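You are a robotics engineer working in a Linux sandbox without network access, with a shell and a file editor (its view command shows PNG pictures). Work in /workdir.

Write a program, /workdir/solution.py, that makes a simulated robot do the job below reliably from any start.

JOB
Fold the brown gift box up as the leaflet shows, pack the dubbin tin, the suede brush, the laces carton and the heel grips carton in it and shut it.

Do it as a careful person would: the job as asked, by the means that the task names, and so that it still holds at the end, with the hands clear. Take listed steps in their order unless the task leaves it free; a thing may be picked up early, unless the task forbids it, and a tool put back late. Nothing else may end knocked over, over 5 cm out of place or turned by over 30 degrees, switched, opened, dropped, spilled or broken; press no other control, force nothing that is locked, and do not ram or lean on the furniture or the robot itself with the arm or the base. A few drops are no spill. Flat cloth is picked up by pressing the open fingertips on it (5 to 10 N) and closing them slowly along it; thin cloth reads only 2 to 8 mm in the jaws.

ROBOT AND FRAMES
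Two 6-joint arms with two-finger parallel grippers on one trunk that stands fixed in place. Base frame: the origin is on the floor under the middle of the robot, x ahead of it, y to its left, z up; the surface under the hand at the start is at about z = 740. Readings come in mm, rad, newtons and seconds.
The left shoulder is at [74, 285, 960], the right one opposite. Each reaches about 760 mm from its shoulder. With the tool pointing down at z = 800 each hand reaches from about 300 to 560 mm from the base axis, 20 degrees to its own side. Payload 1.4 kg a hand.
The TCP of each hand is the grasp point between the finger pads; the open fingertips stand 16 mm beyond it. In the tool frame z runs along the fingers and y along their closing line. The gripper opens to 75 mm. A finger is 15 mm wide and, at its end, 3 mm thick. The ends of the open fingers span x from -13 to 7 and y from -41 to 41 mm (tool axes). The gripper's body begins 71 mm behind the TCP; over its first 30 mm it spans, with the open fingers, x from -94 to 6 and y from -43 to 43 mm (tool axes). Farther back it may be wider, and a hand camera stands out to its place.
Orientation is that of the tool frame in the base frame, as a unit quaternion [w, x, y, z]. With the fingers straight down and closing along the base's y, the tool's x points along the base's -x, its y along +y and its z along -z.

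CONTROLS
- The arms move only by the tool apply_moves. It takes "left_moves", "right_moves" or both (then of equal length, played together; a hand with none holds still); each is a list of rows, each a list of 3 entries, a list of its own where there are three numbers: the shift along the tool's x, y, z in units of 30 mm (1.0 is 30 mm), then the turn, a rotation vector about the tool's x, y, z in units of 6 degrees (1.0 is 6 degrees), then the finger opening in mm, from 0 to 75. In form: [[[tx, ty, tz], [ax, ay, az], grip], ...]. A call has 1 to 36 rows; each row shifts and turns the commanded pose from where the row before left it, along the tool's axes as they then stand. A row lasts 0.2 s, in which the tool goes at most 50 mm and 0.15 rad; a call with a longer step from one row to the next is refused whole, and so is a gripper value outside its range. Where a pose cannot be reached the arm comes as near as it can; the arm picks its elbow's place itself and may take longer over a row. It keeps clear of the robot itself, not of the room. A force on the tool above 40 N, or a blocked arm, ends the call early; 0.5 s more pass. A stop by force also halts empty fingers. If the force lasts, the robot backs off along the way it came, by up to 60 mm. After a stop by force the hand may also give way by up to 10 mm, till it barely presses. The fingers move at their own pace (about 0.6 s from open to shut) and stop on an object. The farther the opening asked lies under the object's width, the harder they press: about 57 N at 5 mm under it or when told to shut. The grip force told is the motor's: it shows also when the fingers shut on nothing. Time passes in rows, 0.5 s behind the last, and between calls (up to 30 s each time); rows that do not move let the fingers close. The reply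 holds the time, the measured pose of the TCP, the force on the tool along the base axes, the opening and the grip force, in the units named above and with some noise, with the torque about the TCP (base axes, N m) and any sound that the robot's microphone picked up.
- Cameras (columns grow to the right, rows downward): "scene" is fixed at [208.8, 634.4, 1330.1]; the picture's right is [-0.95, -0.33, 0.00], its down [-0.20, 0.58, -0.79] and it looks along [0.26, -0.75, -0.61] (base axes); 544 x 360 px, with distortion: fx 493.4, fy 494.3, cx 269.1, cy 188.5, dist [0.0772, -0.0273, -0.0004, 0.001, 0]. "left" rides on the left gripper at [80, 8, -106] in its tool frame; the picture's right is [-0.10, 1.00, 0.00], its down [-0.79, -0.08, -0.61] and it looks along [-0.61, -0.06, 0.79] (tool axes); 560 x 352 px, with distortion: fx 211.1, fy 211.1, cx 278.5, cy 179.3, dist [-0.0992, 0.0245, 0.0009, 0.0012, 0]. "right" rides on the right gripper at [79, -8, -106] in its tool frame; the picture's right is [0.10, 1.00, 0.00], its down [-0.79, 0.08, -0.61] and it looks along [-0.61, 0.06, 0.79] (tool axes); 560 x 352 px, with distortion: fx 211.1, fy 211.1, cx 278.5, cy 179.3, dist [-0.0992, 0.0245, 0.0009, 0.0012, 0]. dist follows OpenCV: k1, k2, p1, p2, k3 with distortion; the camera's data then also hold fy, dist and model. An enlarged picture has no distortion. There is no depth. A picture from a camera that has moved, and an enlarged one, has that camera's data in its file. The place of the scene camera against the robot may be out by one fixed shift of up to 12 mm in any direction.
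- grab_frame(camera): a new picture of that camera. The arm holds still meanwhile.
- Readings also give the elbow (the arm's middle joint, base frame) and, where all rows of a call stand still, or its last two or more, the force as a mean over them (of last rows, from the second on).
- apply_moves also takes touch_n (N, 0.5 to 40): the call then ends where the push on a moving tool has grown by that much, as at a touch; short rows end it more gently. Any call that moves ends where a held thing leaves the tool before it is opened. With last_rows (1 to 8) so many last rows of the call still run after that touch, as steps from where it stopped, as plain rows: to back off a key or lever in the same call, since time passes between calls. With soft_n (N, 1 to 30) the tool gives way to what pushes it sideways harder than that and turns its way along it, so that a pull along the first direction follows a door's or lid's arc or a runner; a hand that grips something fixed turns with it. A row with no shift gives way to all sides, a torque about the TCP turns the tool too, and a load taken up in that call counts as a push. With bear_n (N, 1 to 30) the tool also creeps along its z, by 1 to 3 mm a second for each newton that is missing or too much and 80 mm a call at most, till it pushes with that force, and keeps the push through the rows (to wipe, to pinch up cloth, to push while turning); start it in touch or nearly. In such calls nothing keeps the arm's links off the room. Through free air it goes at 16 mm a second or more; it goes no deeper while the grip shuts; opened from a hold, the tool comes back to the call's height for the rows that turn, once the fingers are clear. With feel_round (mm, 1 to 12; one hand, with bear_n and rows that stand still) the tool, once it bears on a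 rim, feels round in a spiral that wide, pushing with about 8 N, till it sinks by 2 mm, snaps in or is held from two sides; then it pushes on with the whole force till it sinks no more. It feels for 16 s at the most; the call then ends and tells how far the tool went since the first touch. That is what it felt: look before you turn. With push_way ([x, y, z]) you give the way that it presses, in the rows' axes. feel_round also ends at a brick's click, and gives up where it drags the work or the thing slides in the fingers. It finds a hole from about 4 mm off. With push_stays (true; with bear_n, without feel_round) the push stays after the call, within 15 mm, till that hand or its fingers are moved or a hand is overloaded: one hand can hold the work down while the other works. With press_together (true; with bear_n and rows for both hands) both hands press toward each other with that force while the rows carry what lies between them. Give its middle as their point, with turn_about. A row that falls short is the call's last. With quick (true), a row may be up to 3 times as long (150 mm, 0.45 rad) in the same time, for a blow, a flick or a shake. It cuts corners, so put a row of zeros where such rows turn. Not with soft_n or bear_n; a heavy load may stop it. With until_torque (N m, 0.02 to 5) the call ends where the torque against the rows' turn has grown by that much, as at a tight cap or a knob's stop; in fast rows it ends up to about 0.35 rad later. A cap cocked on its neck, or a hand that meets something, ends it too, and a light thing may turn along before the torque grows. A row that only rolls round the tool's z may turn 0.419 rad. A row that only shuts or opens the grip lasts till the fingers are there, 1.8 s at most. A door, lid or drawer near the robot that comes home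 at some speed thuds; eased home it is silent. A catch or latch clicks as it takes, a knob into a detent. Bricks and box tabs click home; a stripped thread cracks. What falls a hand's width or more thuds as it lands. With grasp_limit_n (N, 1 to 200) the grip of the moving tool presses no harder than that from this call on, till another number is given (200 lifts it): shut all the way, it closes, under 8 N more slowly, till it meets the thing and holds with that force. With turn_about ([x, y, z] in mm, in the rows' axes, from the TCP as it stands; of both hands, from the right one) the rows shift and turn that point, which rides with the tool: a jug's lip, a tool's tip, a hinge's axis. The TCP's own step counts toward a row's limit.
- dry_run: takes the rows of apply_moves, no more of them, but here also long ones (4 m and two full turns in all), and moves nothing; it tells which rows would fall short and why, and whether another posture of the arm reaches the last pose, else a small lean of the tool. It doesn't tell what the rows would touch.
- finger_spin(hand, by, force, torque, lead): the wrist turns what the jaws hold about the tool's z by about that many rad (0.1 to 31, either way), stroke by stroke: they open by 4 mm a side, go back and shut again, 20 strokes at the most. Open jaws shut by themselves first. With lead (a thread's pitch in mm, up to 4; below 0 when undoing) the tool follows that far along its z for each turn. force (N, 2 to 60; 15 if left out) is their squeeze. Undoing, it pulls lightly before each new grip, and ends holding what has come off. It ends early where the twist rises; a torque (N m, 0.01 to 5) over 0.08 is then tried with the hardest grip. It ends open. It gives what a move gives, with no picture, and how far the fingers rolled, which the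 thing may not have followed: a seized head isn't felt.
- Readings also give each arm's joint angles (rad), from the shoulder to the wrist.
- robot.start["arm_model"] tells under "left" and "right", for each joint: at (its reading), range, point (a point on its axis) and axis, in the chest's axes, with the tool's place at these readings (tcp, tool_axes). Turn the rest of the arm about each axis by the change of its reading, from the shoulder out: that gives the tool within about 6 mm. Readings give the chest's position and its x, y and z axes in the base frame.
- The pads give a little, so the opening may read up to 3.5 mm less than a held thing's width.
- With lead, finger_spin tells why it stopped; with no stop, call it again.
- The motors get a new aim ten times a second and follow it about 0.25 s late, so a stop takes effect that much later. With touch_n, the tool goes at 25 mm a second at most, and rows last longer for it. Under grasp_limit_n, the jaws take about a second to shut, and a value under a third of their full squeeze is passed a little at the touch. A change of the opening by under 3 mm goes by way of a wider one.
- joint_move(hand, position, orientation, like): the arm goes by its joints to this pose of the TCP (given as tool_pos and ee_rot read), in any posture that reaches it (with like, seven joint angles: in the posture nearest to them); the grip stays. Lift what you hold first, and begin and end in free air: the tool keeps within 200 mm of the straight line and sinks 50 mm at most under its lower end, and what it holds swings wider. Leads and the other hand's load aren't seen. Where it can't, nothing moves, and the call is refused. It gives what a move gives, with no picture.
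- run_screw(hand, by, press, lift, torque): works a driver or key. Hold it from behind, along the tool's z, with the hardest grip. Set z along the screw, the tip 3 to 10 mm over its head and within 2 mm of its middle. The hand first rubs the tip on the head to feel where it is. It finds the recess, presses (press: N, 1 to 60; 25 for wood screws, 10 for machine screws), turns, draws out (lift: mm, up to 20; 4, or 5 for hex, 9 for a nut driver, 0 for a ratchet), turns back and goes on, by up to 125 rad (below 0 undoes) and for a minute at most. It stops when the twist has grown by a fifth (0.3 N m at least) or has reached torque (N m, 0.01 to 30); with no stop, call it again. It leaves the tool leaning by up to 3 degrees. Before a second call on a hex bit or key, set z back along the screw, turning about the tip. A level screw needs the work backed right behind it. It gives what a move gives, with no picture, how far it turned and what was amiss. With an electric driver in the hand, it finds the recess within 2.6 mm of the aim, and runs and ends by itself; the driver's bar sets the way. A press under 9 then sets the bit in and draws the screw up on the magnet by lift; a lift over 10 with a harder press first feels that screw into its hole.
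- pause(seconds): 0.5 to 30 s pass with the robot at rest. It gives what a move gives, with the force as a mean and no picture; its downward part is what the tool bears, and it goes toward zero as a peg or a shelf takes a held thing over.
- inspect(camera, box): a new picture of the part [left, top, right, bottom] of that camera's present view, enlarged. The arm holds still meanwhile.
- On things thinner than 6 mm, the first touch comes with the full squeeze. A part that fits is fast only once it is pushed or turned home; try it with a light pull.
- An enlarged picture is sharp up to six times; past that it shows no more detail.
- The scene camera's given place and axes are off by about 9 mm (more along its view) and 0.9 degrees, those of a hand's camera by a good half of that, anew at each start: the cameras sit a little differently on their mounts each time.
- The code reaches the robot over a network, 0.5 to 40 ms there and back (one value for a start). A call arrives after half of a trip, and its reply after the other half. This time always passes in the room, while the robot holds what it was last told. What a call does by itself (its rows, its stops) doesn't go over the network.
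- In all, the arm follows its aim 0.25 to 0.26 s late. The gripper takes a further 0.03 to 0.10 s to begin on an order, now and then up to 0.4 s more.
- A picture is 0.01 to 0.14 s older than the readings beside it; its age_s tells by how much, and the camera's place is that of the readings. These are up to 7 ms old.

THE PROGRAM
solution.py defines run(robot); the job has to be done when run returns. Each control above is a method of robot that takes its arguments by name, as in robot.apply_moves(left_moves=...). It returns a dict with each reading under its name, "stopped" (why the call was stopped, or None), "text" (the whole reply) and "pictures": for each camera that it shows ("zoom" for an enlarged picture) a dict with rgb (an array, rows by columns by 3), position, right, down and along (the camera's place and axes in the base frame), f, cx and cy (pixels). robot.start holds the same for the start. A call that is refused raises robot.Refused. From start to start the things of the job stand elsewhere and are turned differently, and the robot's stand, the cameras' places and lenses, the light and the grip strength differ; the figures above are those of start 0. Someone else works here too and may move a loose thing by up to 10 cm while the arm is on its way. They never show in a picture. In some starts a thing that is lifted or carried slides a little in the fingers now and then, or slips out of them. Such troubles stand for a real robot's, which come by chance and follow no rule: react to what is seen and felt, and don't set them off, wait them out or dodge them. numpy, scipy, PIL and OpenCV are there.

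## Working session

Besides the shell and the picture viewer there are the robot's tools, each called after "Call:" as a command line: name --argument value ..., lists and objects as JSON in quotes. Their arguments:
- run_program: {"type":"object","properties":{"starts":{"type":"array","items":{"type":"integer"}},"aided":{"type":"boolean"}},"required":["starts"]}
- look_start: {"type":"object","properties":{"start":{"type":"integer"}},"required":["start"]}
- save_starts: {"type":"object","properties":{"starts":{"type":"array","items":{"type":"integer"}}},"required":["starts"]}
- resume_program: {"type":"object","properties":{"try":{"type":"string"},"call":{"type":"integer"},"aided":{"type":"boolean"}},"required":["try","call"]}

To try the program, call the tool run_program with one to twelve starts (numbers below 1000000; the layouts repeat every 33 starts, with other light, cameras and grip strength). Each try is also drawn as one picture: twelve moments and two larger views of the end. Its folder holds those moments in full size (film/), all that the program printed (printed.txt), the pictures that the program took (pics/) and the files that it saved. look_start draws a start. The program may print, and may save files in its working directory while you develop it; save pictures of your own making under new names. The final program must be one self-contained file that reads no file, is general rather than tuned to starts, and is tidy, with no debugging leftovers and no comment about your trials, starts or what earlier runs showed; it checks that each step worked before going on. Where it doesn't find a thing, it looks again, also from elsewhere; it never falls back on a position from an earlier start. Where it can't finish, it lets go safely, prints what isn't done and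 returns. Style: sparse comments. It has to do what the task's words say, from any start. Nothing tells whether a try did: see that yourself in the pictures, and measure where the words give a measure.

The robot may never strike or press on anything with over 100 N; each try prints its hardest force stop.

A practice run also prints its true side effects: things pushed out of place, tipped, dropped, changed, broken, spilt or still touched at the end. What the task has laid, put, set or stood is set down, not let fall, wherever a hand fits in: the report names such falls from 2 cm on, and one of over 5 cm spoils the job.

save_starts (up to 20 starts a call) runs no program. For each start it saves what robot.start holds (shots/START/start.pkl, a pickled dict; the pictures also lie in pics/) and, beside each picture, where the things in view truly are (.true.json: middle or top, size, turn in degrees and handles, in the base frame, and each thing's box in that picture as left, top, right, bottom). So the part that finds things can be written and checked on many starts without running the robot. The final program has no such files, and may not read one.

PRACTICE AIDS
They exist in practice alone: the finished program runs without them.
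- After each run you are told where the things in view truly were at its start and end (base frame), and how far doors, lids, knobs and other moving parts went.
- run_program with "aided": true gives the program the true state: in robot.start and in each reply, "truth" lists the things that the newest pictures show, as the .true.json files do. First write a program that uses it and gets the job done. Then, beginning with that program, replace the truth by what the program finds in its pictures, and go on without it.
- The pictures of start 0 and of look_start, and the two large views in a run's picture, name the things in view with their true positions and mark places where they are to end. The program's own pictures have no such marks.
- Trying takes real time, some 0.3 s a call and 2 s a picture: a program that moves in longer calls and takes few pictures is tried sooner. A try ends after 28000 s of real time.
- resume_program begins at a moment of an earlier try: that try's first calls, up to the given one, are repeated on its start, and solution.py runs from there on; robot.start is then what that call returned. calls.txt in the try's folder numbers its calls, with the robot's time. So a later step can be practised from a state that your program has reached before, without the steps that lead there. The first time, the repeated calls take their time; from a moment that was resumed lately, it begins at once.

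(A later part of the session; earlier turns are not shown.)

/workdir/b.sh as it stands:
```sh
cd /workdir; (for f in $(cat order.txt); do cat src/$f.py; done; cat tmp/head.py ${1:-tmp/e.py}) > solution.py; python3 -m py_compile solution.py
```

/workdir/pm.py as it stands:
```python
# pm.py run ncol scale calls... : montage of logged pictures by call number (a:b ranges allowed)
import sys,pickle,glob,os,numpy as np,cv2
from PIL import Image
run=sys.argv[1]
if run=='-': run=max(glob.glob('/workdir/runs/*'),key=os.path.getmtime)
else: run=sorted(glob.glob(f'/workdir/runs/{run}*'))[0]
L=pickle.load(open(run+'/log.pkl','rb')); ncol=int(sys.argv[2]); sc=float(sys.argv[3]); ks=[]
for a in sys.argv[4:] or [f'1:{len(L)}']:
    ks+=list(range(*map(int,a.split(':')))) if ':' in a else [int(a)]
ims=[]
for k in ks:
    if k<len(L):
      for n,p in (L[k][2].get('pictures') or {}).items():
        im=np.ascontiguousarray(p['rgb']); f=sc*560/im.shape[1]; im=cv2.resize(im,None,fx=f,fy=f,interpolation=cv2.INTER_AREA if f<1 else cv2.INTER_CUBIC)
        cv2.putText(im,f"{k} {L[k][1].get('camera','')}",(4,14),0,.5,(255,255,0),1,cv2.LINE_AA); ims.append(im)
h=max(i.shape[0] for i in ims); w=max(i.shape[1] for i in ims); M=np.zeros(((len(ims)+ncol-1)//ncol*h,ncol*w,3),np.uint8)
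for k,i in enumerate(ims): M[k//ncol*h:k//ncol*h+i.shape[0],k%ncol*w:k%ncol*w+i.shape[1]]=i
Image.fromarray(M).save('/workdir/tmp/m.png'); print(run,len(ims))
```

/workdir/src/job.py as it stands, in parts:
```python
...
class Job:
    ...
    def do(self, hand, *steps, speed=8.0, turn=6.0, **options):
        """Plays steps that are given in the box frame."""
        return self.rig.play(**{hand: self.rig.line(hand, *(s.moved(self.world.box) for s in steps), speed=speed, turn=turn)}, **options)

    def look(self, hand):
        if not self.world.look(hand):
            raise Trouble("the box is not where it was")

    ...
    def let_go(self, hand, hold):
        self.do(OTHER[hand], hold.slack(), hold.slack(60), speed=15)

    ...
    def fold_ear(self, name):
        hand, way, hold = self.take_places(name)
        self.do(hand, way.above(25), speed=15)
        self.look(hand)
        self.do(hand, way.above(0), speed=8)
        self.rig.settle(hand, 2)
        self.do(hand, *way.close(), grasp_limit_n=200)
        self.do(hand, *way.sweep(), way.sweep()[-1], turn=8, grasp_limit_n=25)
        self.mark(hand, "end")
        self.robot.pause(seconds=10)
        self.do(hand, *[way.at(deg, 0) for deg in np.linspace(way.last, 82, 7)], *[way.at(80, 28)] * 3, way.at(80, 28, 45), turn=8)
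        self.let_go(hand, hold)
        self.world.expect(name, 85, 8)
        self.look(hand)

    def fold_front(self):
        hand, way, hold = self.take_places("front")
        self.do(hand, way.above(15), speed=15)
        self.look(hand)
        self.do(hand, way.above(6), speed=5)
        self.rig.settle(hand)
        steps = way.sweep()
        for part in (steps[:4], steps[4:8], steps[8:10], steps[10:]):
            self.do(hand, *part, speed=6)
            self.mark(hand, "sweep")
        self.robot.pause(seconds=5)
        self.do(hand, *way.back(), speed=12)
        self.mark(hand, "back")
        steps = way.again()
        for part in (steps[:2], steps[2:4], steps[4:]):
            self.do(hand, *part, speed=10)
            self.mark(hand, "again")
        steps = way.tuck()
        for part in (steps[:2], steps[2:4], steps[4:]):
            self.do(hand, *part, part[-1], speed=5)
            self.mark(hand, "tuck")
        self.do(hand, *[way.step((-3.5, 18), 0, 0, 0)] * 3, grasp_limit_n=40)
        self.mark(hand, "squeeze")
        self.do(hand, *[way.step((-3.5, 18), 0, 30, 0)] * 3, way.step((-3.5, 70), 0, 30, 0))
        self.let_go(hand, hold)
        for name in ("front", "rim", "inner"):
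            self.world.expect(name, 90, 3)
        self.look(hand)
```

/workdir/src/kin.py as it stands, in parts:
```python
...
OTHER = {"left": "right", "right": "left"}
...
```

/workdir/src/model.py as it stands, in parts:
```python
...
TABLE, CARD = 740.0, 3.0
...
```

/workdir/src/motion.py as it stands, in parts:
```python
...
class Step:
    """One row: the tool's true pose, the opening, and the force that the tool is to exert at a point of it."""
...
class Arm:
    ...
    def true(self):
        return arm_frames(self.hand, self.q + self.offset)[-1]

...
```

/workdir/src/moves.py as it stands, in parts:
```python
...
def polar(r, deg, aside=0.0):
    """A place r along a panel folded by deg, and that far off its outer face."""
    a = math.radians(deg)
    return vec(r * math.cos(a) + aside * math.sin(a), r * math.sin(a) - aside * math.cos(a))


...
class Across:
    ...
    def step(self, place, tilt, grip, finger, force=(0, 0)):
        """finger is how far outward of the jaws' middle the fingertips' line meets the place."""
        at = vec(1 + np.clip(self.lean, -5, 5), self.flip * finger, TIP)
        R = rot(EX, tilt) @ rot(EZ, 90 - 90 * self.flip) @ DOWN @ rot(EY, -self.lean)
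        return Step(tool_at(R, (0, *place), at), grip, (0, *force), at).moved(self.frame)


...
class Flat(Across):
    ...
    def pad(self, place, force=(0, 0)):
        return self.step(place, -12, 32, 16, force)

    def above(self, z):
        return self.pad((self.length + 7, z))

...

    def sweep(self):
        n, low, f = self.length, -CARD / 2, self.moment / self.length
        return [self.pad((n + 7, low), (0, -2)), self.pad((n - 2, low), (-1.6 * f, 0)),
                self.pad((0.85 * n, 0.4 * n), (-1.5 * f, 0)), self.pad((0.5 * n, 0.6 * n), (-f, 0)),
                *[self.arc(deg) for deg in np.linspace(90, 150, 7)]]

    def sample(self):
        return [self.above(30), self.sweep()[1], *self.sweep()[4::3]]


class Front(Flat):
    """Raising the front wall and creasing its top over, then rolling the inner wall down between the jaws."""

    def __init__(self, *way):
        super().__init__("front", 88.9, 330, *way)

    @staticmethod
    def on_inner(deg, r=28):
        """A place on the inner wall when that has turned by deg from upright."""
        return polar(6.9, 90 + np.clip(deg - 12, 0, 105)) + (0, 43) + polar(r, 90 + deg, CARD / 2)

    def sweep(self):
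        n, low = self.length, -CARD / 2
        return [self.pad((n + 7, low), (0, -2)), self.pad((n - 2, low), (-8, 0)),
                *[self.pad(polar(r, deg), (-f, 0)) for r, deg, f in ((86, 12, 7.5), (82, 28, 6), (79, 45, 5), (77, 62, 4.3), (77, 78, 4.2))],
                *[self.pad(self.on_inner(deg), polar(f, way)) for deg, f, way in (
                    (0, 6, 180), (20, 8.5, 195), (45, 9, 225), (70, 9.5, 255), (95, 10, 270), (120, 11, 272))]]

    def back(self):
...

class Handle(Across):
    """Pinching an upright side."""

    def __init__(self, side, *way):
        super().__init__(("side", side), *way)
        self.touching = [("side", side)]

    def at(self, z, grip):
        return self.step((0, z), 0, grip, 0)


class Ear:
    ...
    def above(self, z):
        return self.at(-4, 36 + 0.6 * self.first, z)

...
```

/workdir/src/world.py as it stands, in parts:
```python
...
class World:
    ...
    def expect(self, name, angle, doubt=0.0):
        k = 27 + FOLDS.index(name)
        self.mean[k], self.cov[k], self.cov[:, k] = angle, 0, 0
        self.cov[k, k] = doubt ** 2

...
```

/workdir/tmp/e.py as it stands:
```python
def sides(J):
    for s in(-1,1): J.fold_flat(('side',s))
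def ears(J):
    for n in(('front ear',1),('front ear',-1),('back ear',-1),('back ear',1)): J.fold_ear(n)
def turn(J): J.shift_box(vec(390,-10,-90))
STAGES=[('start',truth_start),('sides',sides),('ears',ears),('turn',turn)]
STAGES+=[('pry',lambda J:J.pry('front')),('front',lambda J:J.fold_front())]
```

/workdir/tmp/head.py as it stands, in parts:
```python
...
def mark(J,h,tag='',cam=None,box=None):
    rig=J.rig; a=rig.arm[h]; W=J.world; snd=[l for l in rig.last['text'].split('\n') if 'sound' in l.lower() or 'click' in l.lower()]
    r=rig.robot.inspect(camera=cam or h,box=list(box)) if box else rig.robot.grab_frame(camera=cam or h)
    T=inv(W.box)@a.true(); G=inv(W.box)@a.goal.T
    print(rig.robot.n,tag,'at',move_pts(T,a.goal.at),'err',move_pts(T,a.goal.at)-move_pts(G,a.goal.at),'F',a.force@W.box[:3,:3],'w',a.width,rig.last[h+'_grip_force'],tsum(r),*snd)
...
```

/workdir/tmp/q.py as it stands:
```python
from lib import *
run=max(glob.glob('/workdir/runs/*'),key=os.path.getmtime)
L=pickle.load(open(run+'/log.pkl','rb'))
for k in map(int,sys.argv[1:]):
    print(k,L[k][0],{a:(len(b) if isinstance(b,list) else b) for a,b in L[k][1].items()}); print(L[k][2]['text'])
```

View /workdir/tmp/m.png

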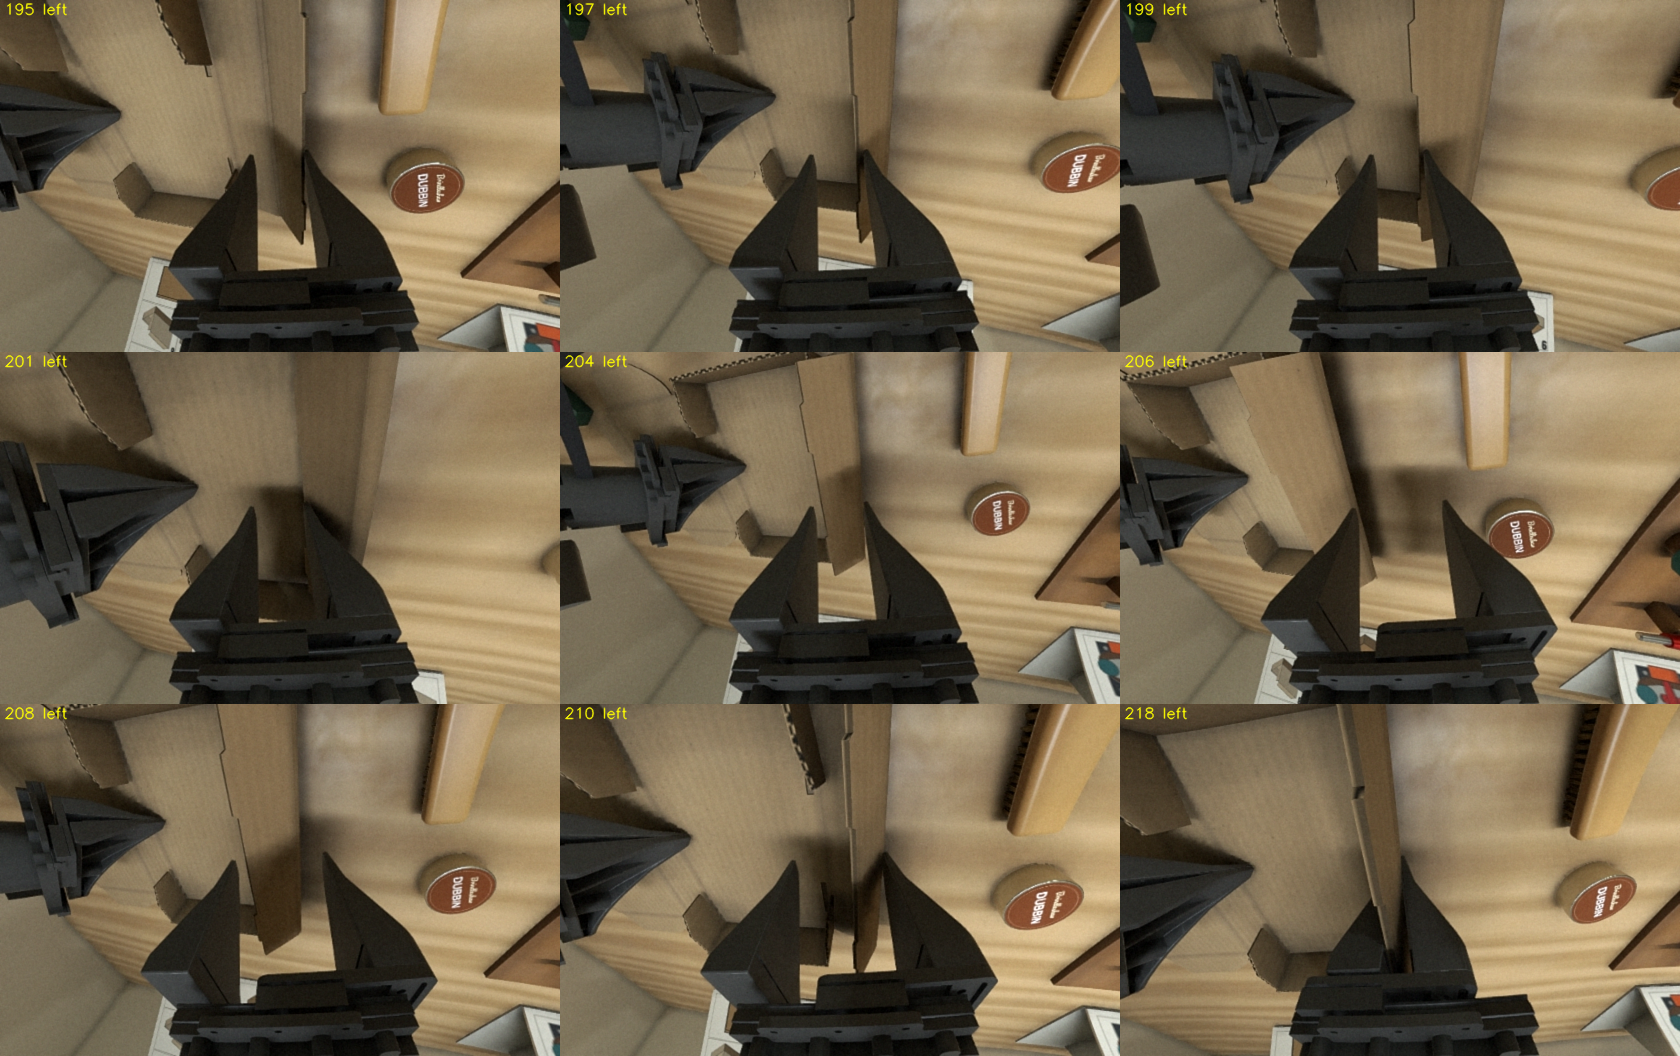

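```bash
cd /workdir; python3 - <<'E'
import re
p='src/moves.py'; s=open(p).read()
a=s.index("    def sweep(self):\n        n, low = self.length, -CARD / 2\n        return [self.pad((n + 7, low), (0, -2)), self.pad((n - 2, low), (-8, 0))")
b=s.index("class Handle")
s=s[:a]+'''    def sweep(self):
        n, low = self.length, -CARD / 2
        return [self.pad((n + 7, low), (0, -2)), self.pad((n - 2, low), (-8, 0)),
                *[self.pad(polar(r, deg), (-f, 0)) for r, deg, f in ((86, 12, 7.5), (82, 28, 6), (79, 45, 5), (77, 62, 4.3), (77, 78, 4.2))],
                *[self.pad(self.on_inner(deg), polar(f, way)) for deg, f, way in (
                    (0, 6, 180), (20, 8.5, 195), (45, 9, 225), (70, 9.5, 255), (95, 10, 270), (115, 10, 272))]]

    def back(self):
        return [self.pad(p) for p in ((-28, 50), (-12, 66), (10, 76), (36, 80), (60, 90))]

    def lead(self, place, force=(0, 0), tilt=-20, grip=48):
        return self.step(place, tilt, grip, -grip / 2, force)

    def again(self):
        return [self.lead((42, 90)), self.lead((42, 55)), self.lead((16, 55), (-1, 0)), self.lead((-2, 53), (-4, -2)),
                self.lead((-14, 48), (-5.5, -4)), self.lead((-22, 42), (-6, -6), grip=42), self.lead((-27, 36), (-7, -8), grip=32)]

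    def tuck(self):
        """The outer finger keeps the front wall up while the jaws draw the inner wall down to it."""
        return [self.lead(place, force, tilt, grip) for place, force, tilt, grip in (
            ((-26, 30), (-6, -9), -16, 28), ((-23, 25), (-5, -8), -12, 24), ((-18, 22), (-4, -6), -8, 19),
            ((-13, 20), (-3, -4), -4, 14), ((-9, 19), (-2, -2), 0, 9))]

    def sample(self):
        return [self.above(30), *self.sweep()[1::3], *self.again()[::2], self.tuck()[-1]]


'''+s[b:]
open(p,'w').write(s)
p='src/job.py'; s=open(p).read()
a=s.index("        self.robot.pause(seconds=5)\n        self.do(hand, *way.back()")
s=s[:a]+'''        self.robot.pause(seconds=10)
        self.do(hand, *way.back(), speed=12)
        self.mark(hand, "back")
        self.taken = hand, way.flip, way.lean, way.frame[1, 3], hold.__dict__

    def roll_front(self):
        hand, flip, lean, along, h = self.taken
        way, hold = Front(flip, lean, along), Step(**h)
        steps = way.again()
        for part in (steps[:2], steps[2:4], steps[4:5], steps[5:6], steps[6:]):
            self.do(hand, *part, speed=7)
            self.mark(hand, "again")
        steps = way.tuck()
        for part in (steps[:1], steps[1:3], steps[3:]):
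            self.do(hand, *part, part[-1], speed=4)
            self.mark(hand, "tuck")
        self.do(hand, *[way.step((-3.5, 18), 0, 0, 0)] * 3, grasp_limit_n=40)
        self.mark(hand, "squeeze")
        self.do(hand, *[way.step((-3.5, 18), 0, 30, 0)] * 3, way.step((-3.5, 70), 0, 30, 0))
        self.let_go(hand, hold)
        for name in ("front", "rim", "inner"):
            self.world.expect(name, 90, 3)
        self.look(hand)
        self.mark(hand, "done")
'''
open(p,'w').write(s)
p='tmp/e.py'; s=open(p).read()
s=s.replace("('front',lambda J:J.fold_front())]","('front',lambda J:J.fold_front()),('roll',lambda J:J.roll_front())]")
open(p,'w').write(s)
E
sh b.sh
```

```text
(no output)
```

Call:
resume_program --try "047_start4" --call 183 --aided true

```text
start 4: the program ran to its end; ended at 410 s after 46 calls; force stops 0; side effects: none; picture: runs/049_start4/film.png
truly, at the start (base frame, mm): brown gift box middle [369.0, -44.0, 741.0], turned -91.0 degrees; dubbin tin middle [432.0, 230.0, 751.0], turned 20.0 degrees; brown gift box inside top [370.0, -44.0, 743.0], turned -91.0 degrees; suede brush middle [327.0, 188.0, 753.0], turned 8.0 degrees; laces carton middle [494.0, -262.0, 749.0], turned 38.0 degrees; heel grips carton middle [277.0, -295.0, 749.0], turned 24.0 degrees; brown gift box right front ear middle [275.0, -165.0, 741.0], turned to -0.0 degrees (shut 90.0, open 0.0); brown gift box right side middle [366.0, -168.0, 741.0], turned to 0.0 degrees (shut 90.0, open 0.0); brown gift box front wall middle [279.0, -43.0, 741.0], turned to -0.0 degrees (shut 90.0, open 0.0); brown gift box wall top middle [255.0, -42.0, 741.0], turned to -0.0 degrees (shut 90.0, open 0.0); brown gift box inner wall middle [230.0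, -41.0, 741.0], turned to 0.0 degrees (shut 90.0, open 0.0); brown gift box left front ear middle [280.0, 80.0, 741.0], turned to -0.0 degrees (shut 90.0, open 0.0); brown gift box right back ear middle [455.0, -169.0, 741.0], turned to 0.0 degrees (shut 90.0, open 0.0); brown gift box left side middle [371.0, 79.0, 741.0], turned to 0.0 degrees (shut 90.0, open 0.0); brown gift box back wall middle [458.0, -46.0, 741.0], turned to -0.0 degrees (shut 90.0, open 0.0); brown gift box left back ear middle [460.0, 77.0, 741.0], turned to 0.0 degrees (shut 90.0, open 0.0)
truly, at the end (base frame, mm): brown gift box middle [388.0, -2.0, 742.0], turned -178.0 degrees; dubbin tin middle [432.0, 230.0, 751.0], turned 20.0 degrees; brown gift box inside top [388.0, -3.0, 743.0], turned -178.0 degrees; suede brush middle [327.0, 188.0, 753.0], turned 8.0 degrees; laces carton middle [449.0, -316.0, 749.0], turned 74.0 degrees; heel grips carton middle [277.0, -295.0, 749.0], turned 24.0 degrees; brown gift box inner wall middle [386.0, 74.0, 796.0], turned to 29.5 degrees (shut 90.0, open 0.0); brown gift box wall top middle [385.0, 91.0, 779.0], turned to 57.7 degrees (shut 90.0, open 0.0); brown gift box front wall middle [385.0, 79.0, 758.0], turned to 51.5 degrees (shut 90.0, open 0.0); brown gift box right front ear middle [309.0, 63.0, 765.0], turned to 82.8 degrees (shut 90.0, open 0.0); brown gift box left front ear middle [462.0, 68.0, 765.0], turned to 85.0 degrees (shut 90.0, open 0.0); brown gift box right side middle [285.0, -6.0, 763.0], turned to 84.5 degrees (shut 90.0, open 0.0); brown gift box left side middle [491.0, 2.0, 763.0], turned to 85.8 degrees (shut 90.0, open 0.0); brown gift box right back ear middle [312.0, -72.0, 765.0], turned to 83.7 degrees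 (shut 90.0, open 0.0); brown gift box left back ear middle [470.0, -66.0, 765.0], turned to 83.4 degrees (shut 90.0, open 0.0); brown gift box back wall middle [392.0, -91.0, 742.0], turned to 0.0 degrees (shut 90.0, open 0.0)
truly, parts that move: brown gift box right front ear turns from 90 (shut) to 0 (open) degrees: -0 at the start, -0 to 99.2 on the way, 82.8 at the end; brown gift box right side turns from 90 (shut) to 0 (open) degrees: 0 at the start, 0 to 90.3 on the way, 84.5 at the end; brown gift box front wall turns from 90 (shut) to 0 (open) degrees: -0 at the start, -0.1 to 92 on the way, 51.5 at the end; brown gift box wall top turns from 90 (shut) to 0 (open) degrees: -0 at the start, -0 to 98 on the way, 57.7 at the end; brown gift box inner wall turns from 90 (shut) to 0 (open) degrees: 0 at the start, -0.1 to 58 on the way, 29.5 at the end; brown gift box left front ear turns from 90 (shut) to 0 (open) degrees: -0 at the start, -0 to 110.5 on the way, 85 at the end; brown gift box right back ear turns from 90 (shut) to 0 (open) degrees: 0 at the start, 0 to 83.8 on the way, 83.7 at the end; brown gift box left side turns from 90 (shut) to 0 (open) degrees: 0 at the start, 0 to 90.3 on the way, 85.8 at the end
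4 1.9 box[391, -5, 741]y-89t0 iw=11 wt=21 fw=16 Rbe=84 Lbe=84 Lfe=84 Rfe=81 Rs=77
197 sweep at [-53.3   4.9  82.7] err [15.7  4.9  3.3] F [-6.9 -8.3 -1. ] w 33.2 1.0 box[391, -5, 741]y-89t0 iw=7 wt=16 Rbe=84 fw=87 Lbe=83 Lfe=89 Rs=77 Rfe=89
199 sweep at [-27.7   4.5  69. ] err [17.3  4.5 -2.2] F [-8.2 -7.5  4.7] w 33.2 1.0 box[391, -5, 741]y-89t0 iw=14 wt=39 Rbe=84 fw=92 Lbe=83 Lfe=110 Rfe=99 Rs=78
201 sweep at [-34.6   5.8  17.6] err [  0.2   5.8 -14.8] F [ 1.8 -0.2  7.4] w 32.5 0.1 box[391, -5, 741]y-89t0 iw=41 wt=98 fw=89 Rbe=84 Lfe=91 Rfe=91 Lbe=83 Ls=90 Rs=90
204 back at [-129.1   -5.    88.6] err [-1.6 -5.  -2.9] F [ 4.   7.7 -0.5] w 33.0 0.1 box[391, -5, 741]y-89t0 iw=24 Rbe=84 wt=58 Lbe=83 fw=51 Rs=84 Rfe=83 Ls=86
CKPT front call 205
207 again at [-108.     0.2   54.9] err [ 1.5  0.2 -1.6] F [0.7 1.3 3.3] w 47.7 0.0 box[391, -5, 741]y-89t0 wt=58 iw=24 Rbe=84 fw=51 Lbe=83 Rfe=83 Rs=84 Lfe=85
209 again at [-55.    5.8  54.6] err [10.5  5.8  0.1] F [-5. -8.  2.] w 47.5 0.0 box[391, -5, 741]y-89t0 wt=63 iw=24 fw=71 Rbe=84 Lfe=87 Rfe=86 Lbe=83 Rs=83
211 again at [-40.9   5.5  48.5] err [12.6  5.5 -1. ] F [-4.8 -6.9  3.3] w 47.5 0.1 box[391, -5, 741]y-89t0 wt=68 iw=26 fw=84 Rbe=84 Lfe=89 Rfe=95 Lbe=83 Rs=84
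213 again at [-29.6   5.6  40.4] err [15.9  5.6 -3.1] F [-4.1 -7.4  3.7] w 44.3 0.1 box[391, -5, 741]y-89t0 wt=74 iw=30 fw=85 Rbe=84 Lfe=90 Rfe=90 Lbe=83 Rs=86
215 again at [-34.6   5.3  33.2] err [ 5.9  5.3 -4.3] F [-8.5 -4.7  7.2] w 32.5 3.4 box[391, -5, 741]y-89t0 wt=83 iw=35 fw=90 Rbe=84 Lfe=93 Rfe=93 Lbe=83 Rs=88
218 tuck at [-38.7   4.5  29.7] err [ 2.8  4.5 -1.8] F [-0.7  8.8  4.5] w 28.1 3.4 box[392, -4, 741]y-89t0 wt=91 iw=38 fw=90 Rbe=84 Lfe=93 Rfe=93 Lbe=83 Rs=89 Ls=89
220 tuck at [-45.9   5.4  24. ] err [3.6 5.4 0.5] F [-7.9 -5.3  6.8] w 19.5 8.4 box[392, -4, 741]y-89t0 wt=98 fw=90 iw=52 Rbe=84 Lfe=92 Rfe=92 Lbe=83 Rs=90 Ls=90
222 tuck at [-52.5   5.7  23.1] err [6.  5.7 2.6] F [-7.3 -7.2  3.5] w 17.4 14.6 box[392, -5, 741]y-89t0 wt=98 iw=57 fw=90 Rbe=84 Lfe=91 Rfe=90 Lbe=83 Rs=90 Ls=90
224 squeeze at [-58.1   6.7  23. ] err [5.9 6.7 3.5] F [1.  4.1 5.9] w 17.2 33.9 box[392, -4, 741]y-89t0 wt=98 iw=58 fw=90 Rbe=84 Lfe=90 Rfe=90 Lbe=83 Rs=90 Ls=90
227 look left True q=0.41 n=140 box[388, -2, 742]y-88t0 iw=30 wt=58 fw=52 Rfe=83 Lfe=85 Rs=84 Ls=86 Rbe=84 Lbe=83
228 done at [-69.7  -2.3  72. ] err [-5.7 -3.7 -2.6] F [-0.5 -0.2 -3.7] w 29.8 0.0 box[388, -2, 742]y-88t0 iw=30 wt=58 fw=52 Rfe=83 Lfe=85 Rs=84 Ls=86 Rbe=84 Lbe=83
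CKPT roll call 229
```

```bash
cd /workdir; ./py pm.py 049 2 1.5 215 220 222 224; ./py tmp/q.py 219 221 223 | cut -c1-600 | grep -v -i "joint\|elbow\|chest" | head -70
```

```text
/workdir/runs/049_start4 4
219 apply_moves {'left_moves': 3}
clock: 401.1
left_tool_pos: [392.8, 57.3, 781.9]
left_ee_rot: [-0.022, -0.03, 0.997, -0.075]
left_ft_force: [-5.4, 7.8, 6.8]
left_ft_torque: [0.01, -0.1, -0.22]
left_gripper_width: 19.5
left_grip_force: 8.4
right_tool_pos: [377.2, -58.1, 756.6]
right_ee_rot: [0.097, 0.347, 0.888, 0.286]
right_ft_force: [-0.5, -1.0, 5.7]
right_ft_torque: [-0.1, -0.03, -0.04]
right_gripper_width: 0.0
right_grip_force: 0.0
221 apply_moves {'left_moves': 3}
clock: 402.3
left_tool_pos: [392.5, 57.5, 782.6]
left_ee_rot: [-0.022, -0.029, 0.999, -0.012]
left_ft_force: [-7.3, 7.2, 3.5]
left_ft_torque: [-0.34, -0.03, -0.17]
left_gripper_width: 17.4
left_grip_force: 14.6
right_tool_pos: [377.2, -58.0, 756.6]
right_ee_rot: [0.097, 0.347, 0.888, 0.286]
right_ft_force: [-0.5, -1.1, 5.0]
right_ft_torque: [-0.12, -0.02, -0.07]
right_gripper_width: 0.0
right_grip_force: 0.1
223 apply_moves {'left_moves': 3, 'grasp_limit_n': 40}
clock: 403.5
left_tool_pos: [393.4, 58.6, 782.5]
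left_ee_rot: [-0.021, -0.029, 0.999, -0.009]
left_ft_force: [4.1, -0.9, 5.9]
left_mean force: [2.39, -0.16, 6.26]
left_ft_torque: [-0.4, -0.15, 0.09]
left_gripper_width: 17.2
left_grip_force: 33.9
right_tool_pos: [377.3, -58.0, 756.6]
right_ee_rot: [0.097, 0.347, 0.888, 0.286]
right_ft_force: [0.1, -0.7, 4.2]
right_mean force: [0.04, -1.51, 4.17]
right_ft_torque: [-0.07, 0.04, -0.01]
right_gripper_width: 0.0
right_grip_force: 0.1
```

View /workdir/tmp/m.png

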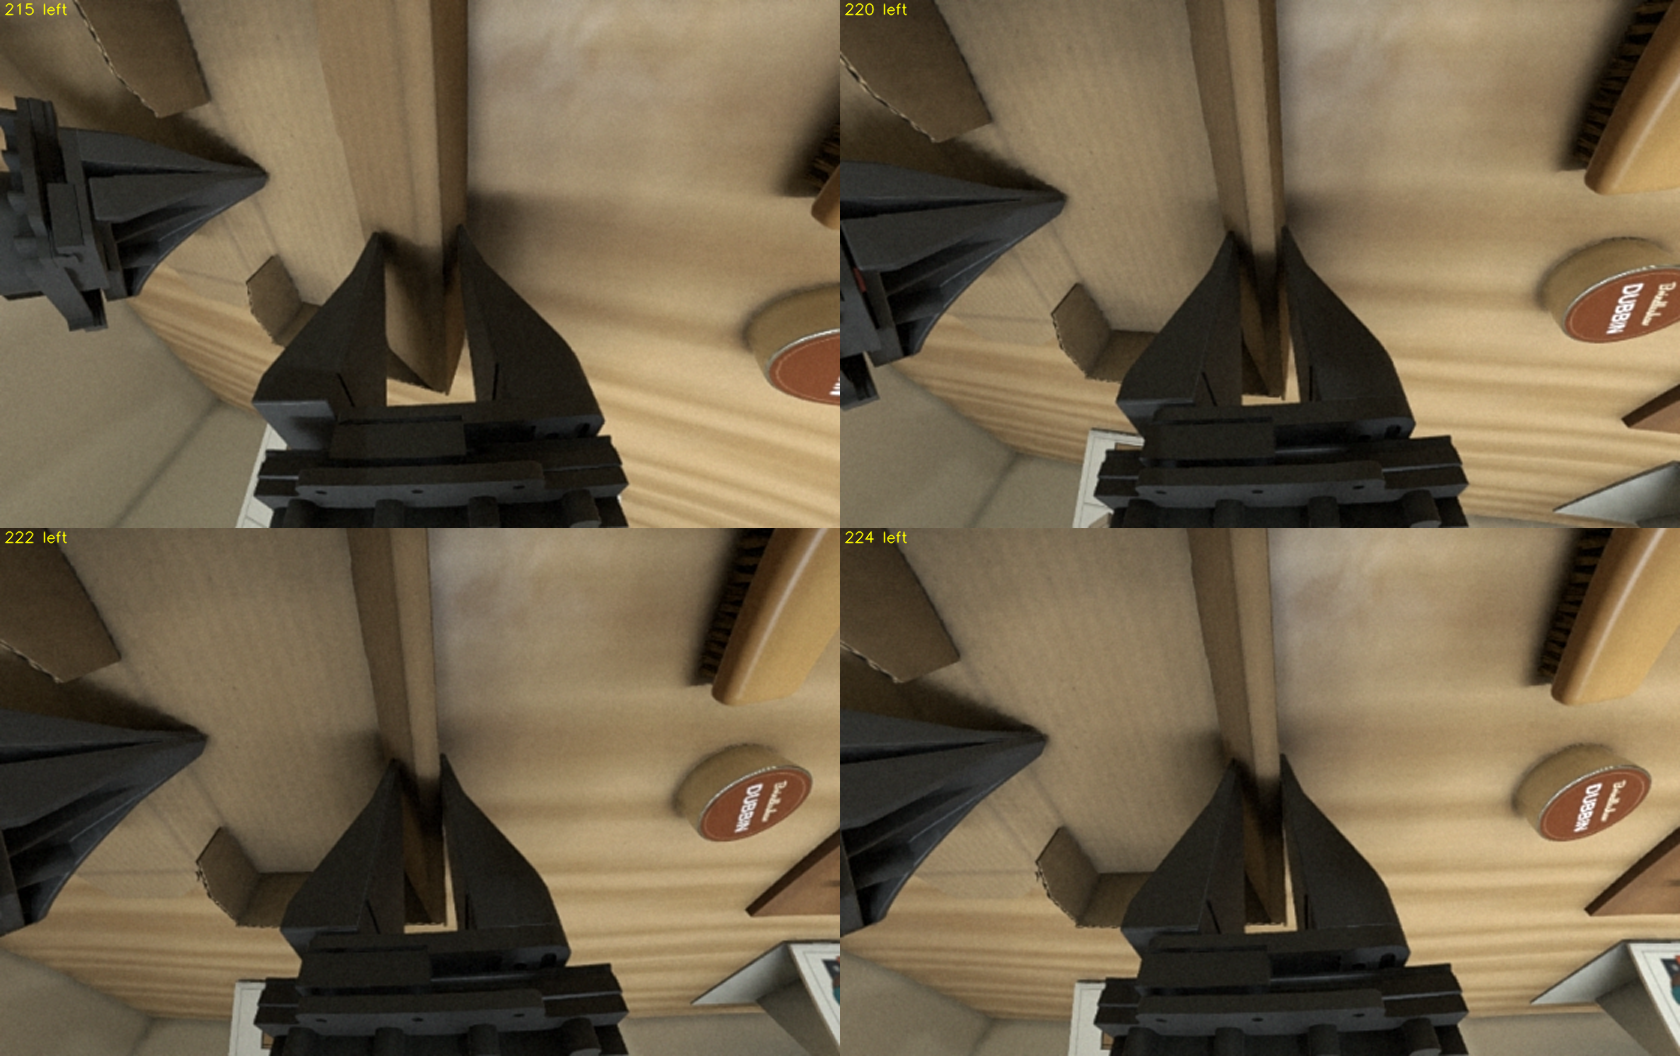

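```bash
cd /workdir; cat > tmp/t1.py <<'E'
import pickle,glob,numpy as np
L=pickle.load(open(glob.glob('runs/049*')[0]+'/log.pkl','rb'))
for k in (220,224):
    for t in L[k][2]['truth']:
        if any(w in t['name'] for w in('wall','ear','side')) or t['name']=='brown gift box': print({a:b for a,b in t.items() if a not in('box',)})
    print()
E
./py tmp/t1.py | cut -c1-330 | head -30
```

```text
{'name': 'brown gift box', 'centre': [392.0, -4.0, 741.0], 'size': [203.0, 135.0, 3.0], 'yaw': -179.0, 'tilt': 0, 'foot_top_z': [740.0, 743.0]}
{'name': 'brown gift box inside', 'top': [392.0, -6.0, 743.0], 'size': [176.0, 98.0], 'yaw': -179.0}
{'name': 'brown gift box wall top', 'centre': [391.0, 59.0, 784.0], 'moves': 'turns', 'axis': [1.0, 0.01, 0.0], 'pivot': [391.0, 63.0, 784.0], 'now': 97.8, 'shut_open': [90.0, 0.0]}
{'name': 'brown gift box front wall', 'centre': [391.0, 63.0, 763.0], 'moves': 'turns', 'axis': [1.0, 0.01, 0.0], 'pivot': [391.0, 63.0, 741.0], 'now': 90.1, 'shut_open': [90.0, 0.0]}
{'name': 'brown gift box inner wall', 'centre': [391.0, 46.0, 765.0], 'handles': [[391.0, 39.0, 754.0]], 'moves': 'turns', 'axis': [1.0, 0.01, 0.0], 'pivot': [391.0, 56.0, 784.0], 'now': 52.3, 'shut_open': [90.0, 0.0]}
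{'name': 'brown gift box back wall', 'centre': [393.0, -94.0, 742.0], 'moves': 'turns', 'axis': [-1.0, -0.01, 0.0], 'pivot': [392.0, -72.0, 741.0], 'now': 0.1, 'shut_open': [90.0, 0.0]}
{'name': 'brown gift box right back ear', 'centre': [315.0, -72.0, 763.0], 'handles': [[333.0, -74.0, 759.0]], 'moves': 'turns', 'axis': [0.01, 0.0, 1.0], 'pivot': [291.0, -70.0, 764.0], 'now': 83.7, 'shut_open': [90.0, 0.0]}
{'name': 'brown gift box left front ear', 'centre': [465.0, 60.0, 763.0], 'handles': [[444.0, 59.0, 754.0]], 'moves': 'turns', 'axis': [-0.01, 0.0, 1.0], 'pivot': [492.0, 61.0, 764.0], 'now': 91.9, 'shut_open': [90.0, 0.0]}
{'name': 'brown gift box right front ear', 'centre': [316.0, 58.0, 763.0], 'handles': [[337.0, 58.0, 758.0]], 'moves': 'turns', 'axis': [-0.01, 0.0, -1.0], 'pivot': [289.0, 58.0, 764.0], 'now': 91.7, 'shut_open': [90.0, 0.0]}
{'name': 'brown gift box left back ear', 'centre': [469.0, -71.0, 763.0], 'handles': [[452.0, -73.0, 754.0]], 'moves': 'turns', 'axis': [0.01, 0.0, -1.0], 'pivot': [494.0, -67.0, 764.0], 'now': 83.4, 'shut_open': [90.0, 0.0]}
{'name': 'brown gift box right side', 'centre': [290.0, -6.0, 763.0], 'moves': 'turns', 'axis': [-0.01, 1.0, 0.0], 'pivot': [290.0, -6.0, 741.0], 'now': 90.3, 'shut_open': [90.0, 0.0]}
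{'name': 'brown gift box left side', 'centre': [493.0, -3.0, 763.0], 'moves': 'turns', 'axis': [0.01, -1.0, 0.0], 'pivot': [493.0, -3.0, 741.0], 'now': 90.3, 'shut_open': [90.0, 0.0]}

{'name': 'brown gift box', 'centre': [392.0, -4.0, 741.0], 'size': [203.0, 135.0, 3.0], 'yaw': -179.0, 'tilt': 0, 'foot_top_z': [740.0, 743.0]}
{'name': 'brown gift box inside', 'top': [392.0, -6.0, 743.0], 'size': [176.0, 98.0], 'yaw': -179.0}
{'name': 'brown gift box wall top', 'centre': [391.0, 60.0, 784.0], 'moves': 'turns', 'axis': [1.0, 0.01, 0.0], 'pivot': [391.0, 63.0, 785.0], 'now': 97.5, 'shut_open': [90.0, 0.0]}
{'name': 'brown gift box inner wall', 'centre': [391.0, 48.0, 764.0], 'handles': [[391.0, 42.0, 752.0]], 'moves': 'turns', 'axis': [1.0, 0.01, 0.0], 'pivot': [391.0, 56.0, 784.0], 'now': 58.0, 'shut_open': [90.0, 0.0]}
{'name': 'brown gift box front wall', 'centre': [391.0, 63.0, 763.0], 'moves': 'turns', 'axis': [1.0, 0.01, 0.0], 'pivot': [391.0, 63.0, 741.0], 'now': 90.0, 'shut_open': [90.0, 0.0]}
{'name': 'brown gift box back wall', 'centre': [393.0, -94.0, 741.0], 'moves': 'turns', 'axis': [-1.0, -0.01, 0.0], 'pivot': [392.0, -72.0, 741.0], 'now': 0.1, 'shut_open': [90.0, 0.0]}
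{'name': 'brown gift box right back ear', 'centre': [315.0, -72.0, 763.0], 'handles': [[333.0, -74.0, 758.0]], 'moves': 'turns', 'axis': [0.01, 0.0, 1.0], 'pivot': [291.0, -70.0, 764.0], 'now': 83.7, 'shut_open': [90.0, 0.0]}
{'name': 'brown gift box left front ear', 'centre': [465.0, 61.0, 763.0], 'handles': [[444.0, 60.0, 754.0]], 'moves': 'turns', 'axis': [-0.01, 0.0, 1.0], 'pivot': [492.0, 61.0, 764.0], 'now': 90.0, 'shut_open': [90.0, 0.0]}
{'name': 'brown gift box right front ear', 'centre': [316.0, 59.0, 763.0], 'handles': [[337.0, 59.0, 758.0]], 'moves': 'turns', 'axis': [-0.01, 0.0, -1.0], 'pivot': [289.0, 58.0, 764.0], 'now': 89.6, 'shut_open': [90.0, 0.0]}
{'name': 'brown gift box left back ear', 'centre': [470.0, -71.0, 763.0], 'handles': [[452.0, -73.0, 754.0]], 'moves': 'turns', 'axis': [0.01, 0.0, -1.0], 'pivot': [494.0, -67.0, 764.0], 'now': 83.4, 'shut_open': [90.0, 0.0]}
{'name': 'brown gift box right side', 'centre': [290.0, -6.0, 763.0], 'moves': 'turns', 'axis': [-0.01, 1.0, 0.0], 'pivot': [290.0, -6.0, 741.0], 'now': 90.3, 'shut_open': [90.0, 0.0]}
{'name': 'brown gift box left side', 'centre': [493.0, -3.0, 763.0], 'moves': 'turns', 'axis': [0.01, -1.0, 0.0], 'pivot': [493.0, -3.0, 741.0], 'now': 90.3, 'shut_open': [90.0, 0.0]}
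```

```bash
cd /workdir; cat > tmp/t1.py <<'E'
import pickle,glob,json,numpy as np
from collections import defaultdict
D=defaultdict(list)
def take(T):
    for t in T:
        if 'pivot' in t and t['name'].startswith('brown'):
            c,p,a=map(np.array,(t['centre'],t['pivot'],t['axis'])); a=a/np.linalg.norm(a); d=c-p; d=d-a*(d@a)
            h=np.nan
            if 'handles' in t:
                e=np.array(t['handles'][0])-p; e=e-a*(e@a); h=np.linalg.norm(e)
            D[t['name']].append((np.linalg.norm(d),h))
for f in glob.glob('shots/*/pics/*.true.json'):
    j=json.load(open(f)); take(j if isinstance(j,list) else j.get('things') or j.get('truth'))
for k,v in D.items():
    v=np.array(v); print(k,len(v),np.round(np.nanmean(v,0),2),np.round(np.nanstd(v,0),2))
E
./py tmp/t1.py 2>&1 | grep -v -i warn | head -30
```

```text
  v=np.array(v); print(k,len(v),np.round(np.nanmean(v,0),2),np.round(np.nanstd(v,0),2))
  var = nanvar(a, axis=axis, dtype=dtype, out=out, ddof=ddof,
brown gift box wall top 87 [3.63  nan] [0.47  nan]
brown gift box front wall 87 [21.74   nan] [0.43  nan]
brown gift box inner wall 81 [21.17 34.32] [0.46 0.45]
brown gift box right front ear 87 [27.09 48.01] [0.44 0.49]
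brown gift box right side 87 [21.63   nan] [0.48  nan]
brown gift box left front ear 75 [27.11 48.04] [0.27 0.3 ]
brown gift box left side 69 [21.68   nan] [0.47  nan]
brown gift box right back ear 72 [24.5  42.59] [0.48 0.31]
brown gift box back wall 66 [21.79   nan] [0.4 nan]
brown gift box left back ear 57 [24.49 42.54] [0.41 0.49]
brown gift box right lid wing 30 [15.96 26.79] [0.46 0.43]
brown gift box left lid wing 21 [16.16 27.02] [0.63 0.39]
brown gift box lid 21 [62.93   nan] [0.31  nan]
brown gift box lid flap 9 [17.12 26.96] [0.1 0.3]
```

```bash
cd /workdir; python3 - <<'E'
p='src/job.py'; s=open(p).read()
a=s.index("        steps = way.again()\n"); b=s.index("        self.do(hand, *[way.step((-3.5, 18), 0, 30, 0)] * 3")
s=s[:a]+'''        self.do(hand, *way.again(), speed=7)
        steps = way.tuck()
        self.do(hand, *steps, steps[-1], speed=4)
        self.mark(hand, "tuck")
        self.mark(hand, "tuck", OTHER[hand])
        self.do(hand, *[way.step((-3.5, 18), 0, 0, 0)] * 3, grasp_limit_n=200)
        self.mark(hand, "squeeze")
        self.do(hand, way.step((-3.5, 18), 0, 0, 0, (0, 10)))
        self.mark(hand, "pull up")
        self.do(hand, way.step((-3.5, 18), 0, 0, 0, (8, 0)))
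        self.mark(hand, "pull out")
        self.do(hand, way.step((-3.5, 18), 8, 0, 0))
        self.mark(hand, "tilt")
        self.do(hand, *[way.step((-10, 14), 0, 26, 0, (-4, -5))] * 3, *[way.step((-10, 10), 0, 26, 0, (-4, -8))] * 2)
        self.mark(hand, "lower")
        self.do(hand, *[way.step((-3.5, 10), 0, 0, 0)] * 4)
        self.mark(hand, "squeeze")
        self.mark(hand, "squeeze", OTHER[hand])
'''+s[b:]
open(p,'w').write(s)
E
sh b.sh
```

```text
(no output)
```

Call:
resume_program --try "049_start4" --call 205 --aided true

```text
start 4: the program ran to its end; ended at 412 s after 22 calls; force stops 0; side effects: none; picture: runs/050_start4/film.png
truly, at the start (base frame, mm): brown gift box middle [369.0, -44.0, 741.0], turned -91.0 degrees; dubbin tin middle [432.0, 230.0, 751.0], turned 20.0 degrees; brown gift box inside top [370.0, -44.0, 743.0], turned -91.0 degrees; suede brush middle [327.0, 188.0, 753.0], turned 8.0 degrees; laces carton middle [494.0, -262.0, 749.0], turned 38.0 degrees; heel grips carton middle [277.0, -295.0, 749.0], turned 24.0 degrees; brown gift box right front ear middle [275.0, -165.0, 741.0], turned to -0.0 degrees (shut 90.0, open 0.0); brown gift box right side middle [366.0, -168.0, 741.0], turned to 0.0 degrees (shut 90.0, open 0.0); brown gift box front wall middle [279.0, -43.0, 741.0], turned to -0.0 degrees (shut 90.0, open 0.0); brown gift box wall top middle [255.0, -42.0, 741.0], turned to -0.0 degrees (shut 90.0, open 0.0); brown gift box inner wall middle [230.0, -41.0, 741.0], turned to 0.0 degrees (shut 90.0, open 0.0); brown gift box left front ear middle [280.0, 80.0, 741.0], turned to -0.0 degrees (shut 90.0, open 0.0); brown gift box right back ear middle [455.0, -169.0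, 741.0], turned to 0.0 degrees (shut 90.0, open 0.0); brown gift box left side middle [371.0, 79.0, 741.0], turned to 0.0 degrees (shut 90.0, open 0.0); brown gift box back wall middle [458.0, -46.0, 741.0], turned to -0.0 degrees (shut 90.0, open 0.0); brown gift box left back ear middle [460.0, 77.0, 741.0], turned to 0.0 degrees (shut 90.0, open 0.0)
truly, at the end (base frame, mm): brown gift box middle [392.0, -3.0, 741.0], turned -179.0 degrees; dubbin tin middle [432.0, 230.0, 751.0], turned 20.0 degrees; brown gift box inside top [392.0, -5.0, 743.0], turned -179.0 degrees; suede brush middle [327.0, 188.0, 753.0], turned 8.0 degrees; laces carton middle [449.0, -316.0, 749.0], turned 74.0 degrees; heel grips carton middle [277.0, -295.0, 749.0], turned 24.0 degrees; brown gift box inner wall middle [391.0, 68.0, 787.0], turned to 57.2 degrees (shut 90.0, open 0.0); brown gift box wall top middle [391.0, 90.0, 779.0], turned to 57.5 degrees (shut 90.0, open 0.0); brown gift box front wall middle [391.0, 78.0, 759.0], turned to 51.6 degrees (shut 90.0, open 0.0); brown gift box back wall middle [393.0, -93.0, 742.0], turned to 0.3 degrees (shut 90.0, open 0.0); brown gift box right back ear middle [314.0, -71.0, 765.0], turned to 83.7 degrees (shut 90.0, open 0.0); brown gift box right front ear middle [314.0, 63.0, 765.0], turned to 83.1 degrees (shut 90.0, open 0.0); brown gift box left back ear middle [472.0, -69.0, 765.0], turned to 83.4 degrees (shut 90.0, open 0.0); brown gift box left front ear middle [467.0, 64.0, 765.0], turned to 85.0 degrees (shut 90.0, open 0.0); brown gift box right side middle [289.0, -5.0, 763.0], turned to 84.9 degrees (shut 90.0, open 0.0); brown gift box left side middle [495.0, -2.0, 763.0], turned to 85.8 degrees (shut 90.0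, open 0.0)
truly, parts that move: brown gift box right front ear turns from 90 (shut) to 0 (open) degrees: -0 at the start, -0 to 99.2 on the way, 83.1 at the end; brown gift box right side turns from 90 (shut) to 0 (open) degrees: 0 at the start, 0 to 90.4 on the way, 84.9 at the end; brown gift box front wall turns from 90 (shut) to 0 (open) degrees: -0 at the start, -0.1 to 92 on the way, 51.6 at the end; brown gift box wall top turns from 90 (shut) to 0 (open) degrees: -0 at the start, -0 to 98.1 on the way, 57.5 at the end; brown gift box inner wall turns from 90 (shut) to 0 (open) degrees: 0 at the start, -0.1 to 110.4 on the way, 57.2 at the end; brown gift box left front ear turns from 90 (shut) to 0 (open) degrees: -0 at the start, -0 to 110.5 on the way, 85 at the end; brown gift box right back ear turns from 90 (shut) to 0 (open) degrees: 0 at the start, 0 to 83.8 on the way, 83.7 at the end; brown gift box left side turns from 90 (shut) to 0 (open) degrees: 0 at the start, 0 to 90.4 on the way, 85.8 at the end
resumed front 205
208 tuck at [-51.9   5.9  22.9] err [6.6 5.9 2.4] F [-7.6 -7.3  2.6] w 17.8 14.2 box[391, -5, 741]y-89t0 wt=98 iw=56 fw=91 Rbe=84 Lfe=92 Rfe=92 Lbe=83 Rs=90 Ls=90
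209 tuck at [-51.9   5.9  22.9] err [6.6 5.9 2.4] F [-7.6 -7.3  2.6] w 17.8 14.2 box[391, -5, 741]y-89t0 wt=98 iw=56 fw=91 Rbe=84 Rfe=92 Lbe=83 Rs=90 Ls=90
211 squeeze at [-58.6   7.5  22.6] err [5.4 7.5 3.1] F [1.5 3.  5.9] w 17.2 50.9 box[391, -5, 741]y-89t0 wt=97 iw=58 fw=90 Rbe=84 Rfe=90 Lbe=83 Rs=90 Ls=90
213 pull up at [-58.6   6.6  26.9] err [5.4 6.6 7.4] F [-1.5  8.6  3.1] w 15.8 43.7 box[391, -5, 743]y-89t2 wt=91 iw=69 fw=88 bw=2 Rbe=84 Rfe=90 Lbe=83 Rs=90 Ls=90
215 pull out at [-64.2   7.8  25.6] err [-0.2  7.8  6.1] F [6.4 1.2 7.2] w 15.3 50.7 box[392, -4, 743]y-89t1 wt=91 iw=70 fw=88 bw=2 Rbe=84 Rfe=90 Lbe=83 Rs=90 Ls=90
217 tilt at [-56.6   6.8  33.7] err [ 7.4  6.8 14.2] F [-10.1  -7.1   5.6] w 15.3 50.8 box[392, -5, 747]y-89t5 wt=84 iw=77 fw=91 bw=5 Rbe=84 Rfe=90 Lbe=83 Rs=89 Ls=89
219 lower at [-51.6   2.4   6.6] err [ 5.9  2.4 -4.9] F [-3.1  0.4  7.9] w 26.5 3.3 box[392, -4, 741]y-89t0 iw=61 fw=90 wt=94 bw=1 Rbe=84 Rfe=90 Lbe=83 Rs=90 Ls=90
221 squeeze at [-62.2   3.9   5.1] err [ 1.8  3.9 -6.4] F [ 6.1  8.7 -2.2] w 8.4 42.8 box[392, -4, 741]y-89t0 fw=90 iw=110 wt=70 bw=1 Rbe=84 Rfe=90 Lbe=83 Rs=88 Ls=88
222 squeeze at [-62.2   3.9   5.1] err [ 1.8  3.9 -6.4] F [ 6.1  8.7 -2.2] w 8.4 42.8 box[392, -4, 741]y-89t0 fw=90 iw=110 wt=70 bw=1 Rbe=84 Rfe=90 Lbe=83 Rs=88 Ls=88
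225 look left True q=0.34 n=160 box[392, -3, 741]y-89t0 iw=57 wt=58 fw=52 Rfe=83 Rbe=84 Lbe=83 Rs=85 Ls=86
226 done at [-67.   -8.9  73.1] err [-2.1 -5.5 -1.5] F [ 0.1 -1.1 -3.5] w 30.2 0.0 box[392, -3, 741]y-89t0 iw=57 wt=58 fw=52 Rbe=84 Rfe=83 Lbe=83 Rs=85 Ls=86
CKPT roll call 227
```

```bash
cd /workdir; python3 - <<'E'
p='src/job.py'; s=open(p).read()
a=s.index("        steps = way.tuck()\n"); b=s.index("        self.do(hand, *[way.step((-3.5, 18), 0, 30, 0)] * 3")
s=s[:a]+'''        steps = way.tuck()
        self.do(hand, *steps, steps[-1], speed=4)
        self.mark(hand, "tuck")
        self.do(hand, *[way.step((-8, 11), 0, 0, 0, (-3, -4))] * 8, grasp_limit_n=15)
        self.mark(hand, "squeeze 15")
        self.do(hand, *[way.step((-3.5, 11), 0, 0, 0, (-2, -4))] * 5, grasp_limit_n=25)
        self.mark(hand, "squeeze 25")
        self.do(hand, *[way.step((-3.5, 11), 0, 0, 0, (-2, -4))] * 5, grasp_limit_n=200)
        self.mark(hand, "squeeze 50")
        self.do(hand, *[way.step((-3.5, 11), 0, 0, 0, (-2, -4))] * 5, grasp_limit_n=12)
        self.mark(hand, "relax")
        self.do(hand, *[way.step((-3.5, 9), 0, 0, 0, (-2, -24))] * 3)
        self.mark(hand, "down")
        self.do(hand, *[way.step((-3.5, 9), 0, 0, 0, (-2, -24))] * 3, grasp_limit_n=8)
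        self.mark(hand, "down")
'''+s[b:]
open(p,'w').write(s)
p='src/moves.py'; s=open(p).read()
s=s.replace('''((-26, 30), (-6, -9), -16, 28), ((-23, 25), (-5, -8), -12, 24), ((-18, 22), (-4, -6), -8, 19),
            ((-13, 20), (-3, -4), -4, 14), ((-9, 19), (-2, -2), 0, 9))]''','''((-26, 30), (-6, -9), -16, 28), ((-23, 25), (-5, -8), -12, 24), ((-23, 18), (-4, -7), -7, 24), ((-23, 12), (-4, -6), -3, 24))]''')
open(p,'w').write(s)
E
sh b.sh
```

```text
(no output)
```

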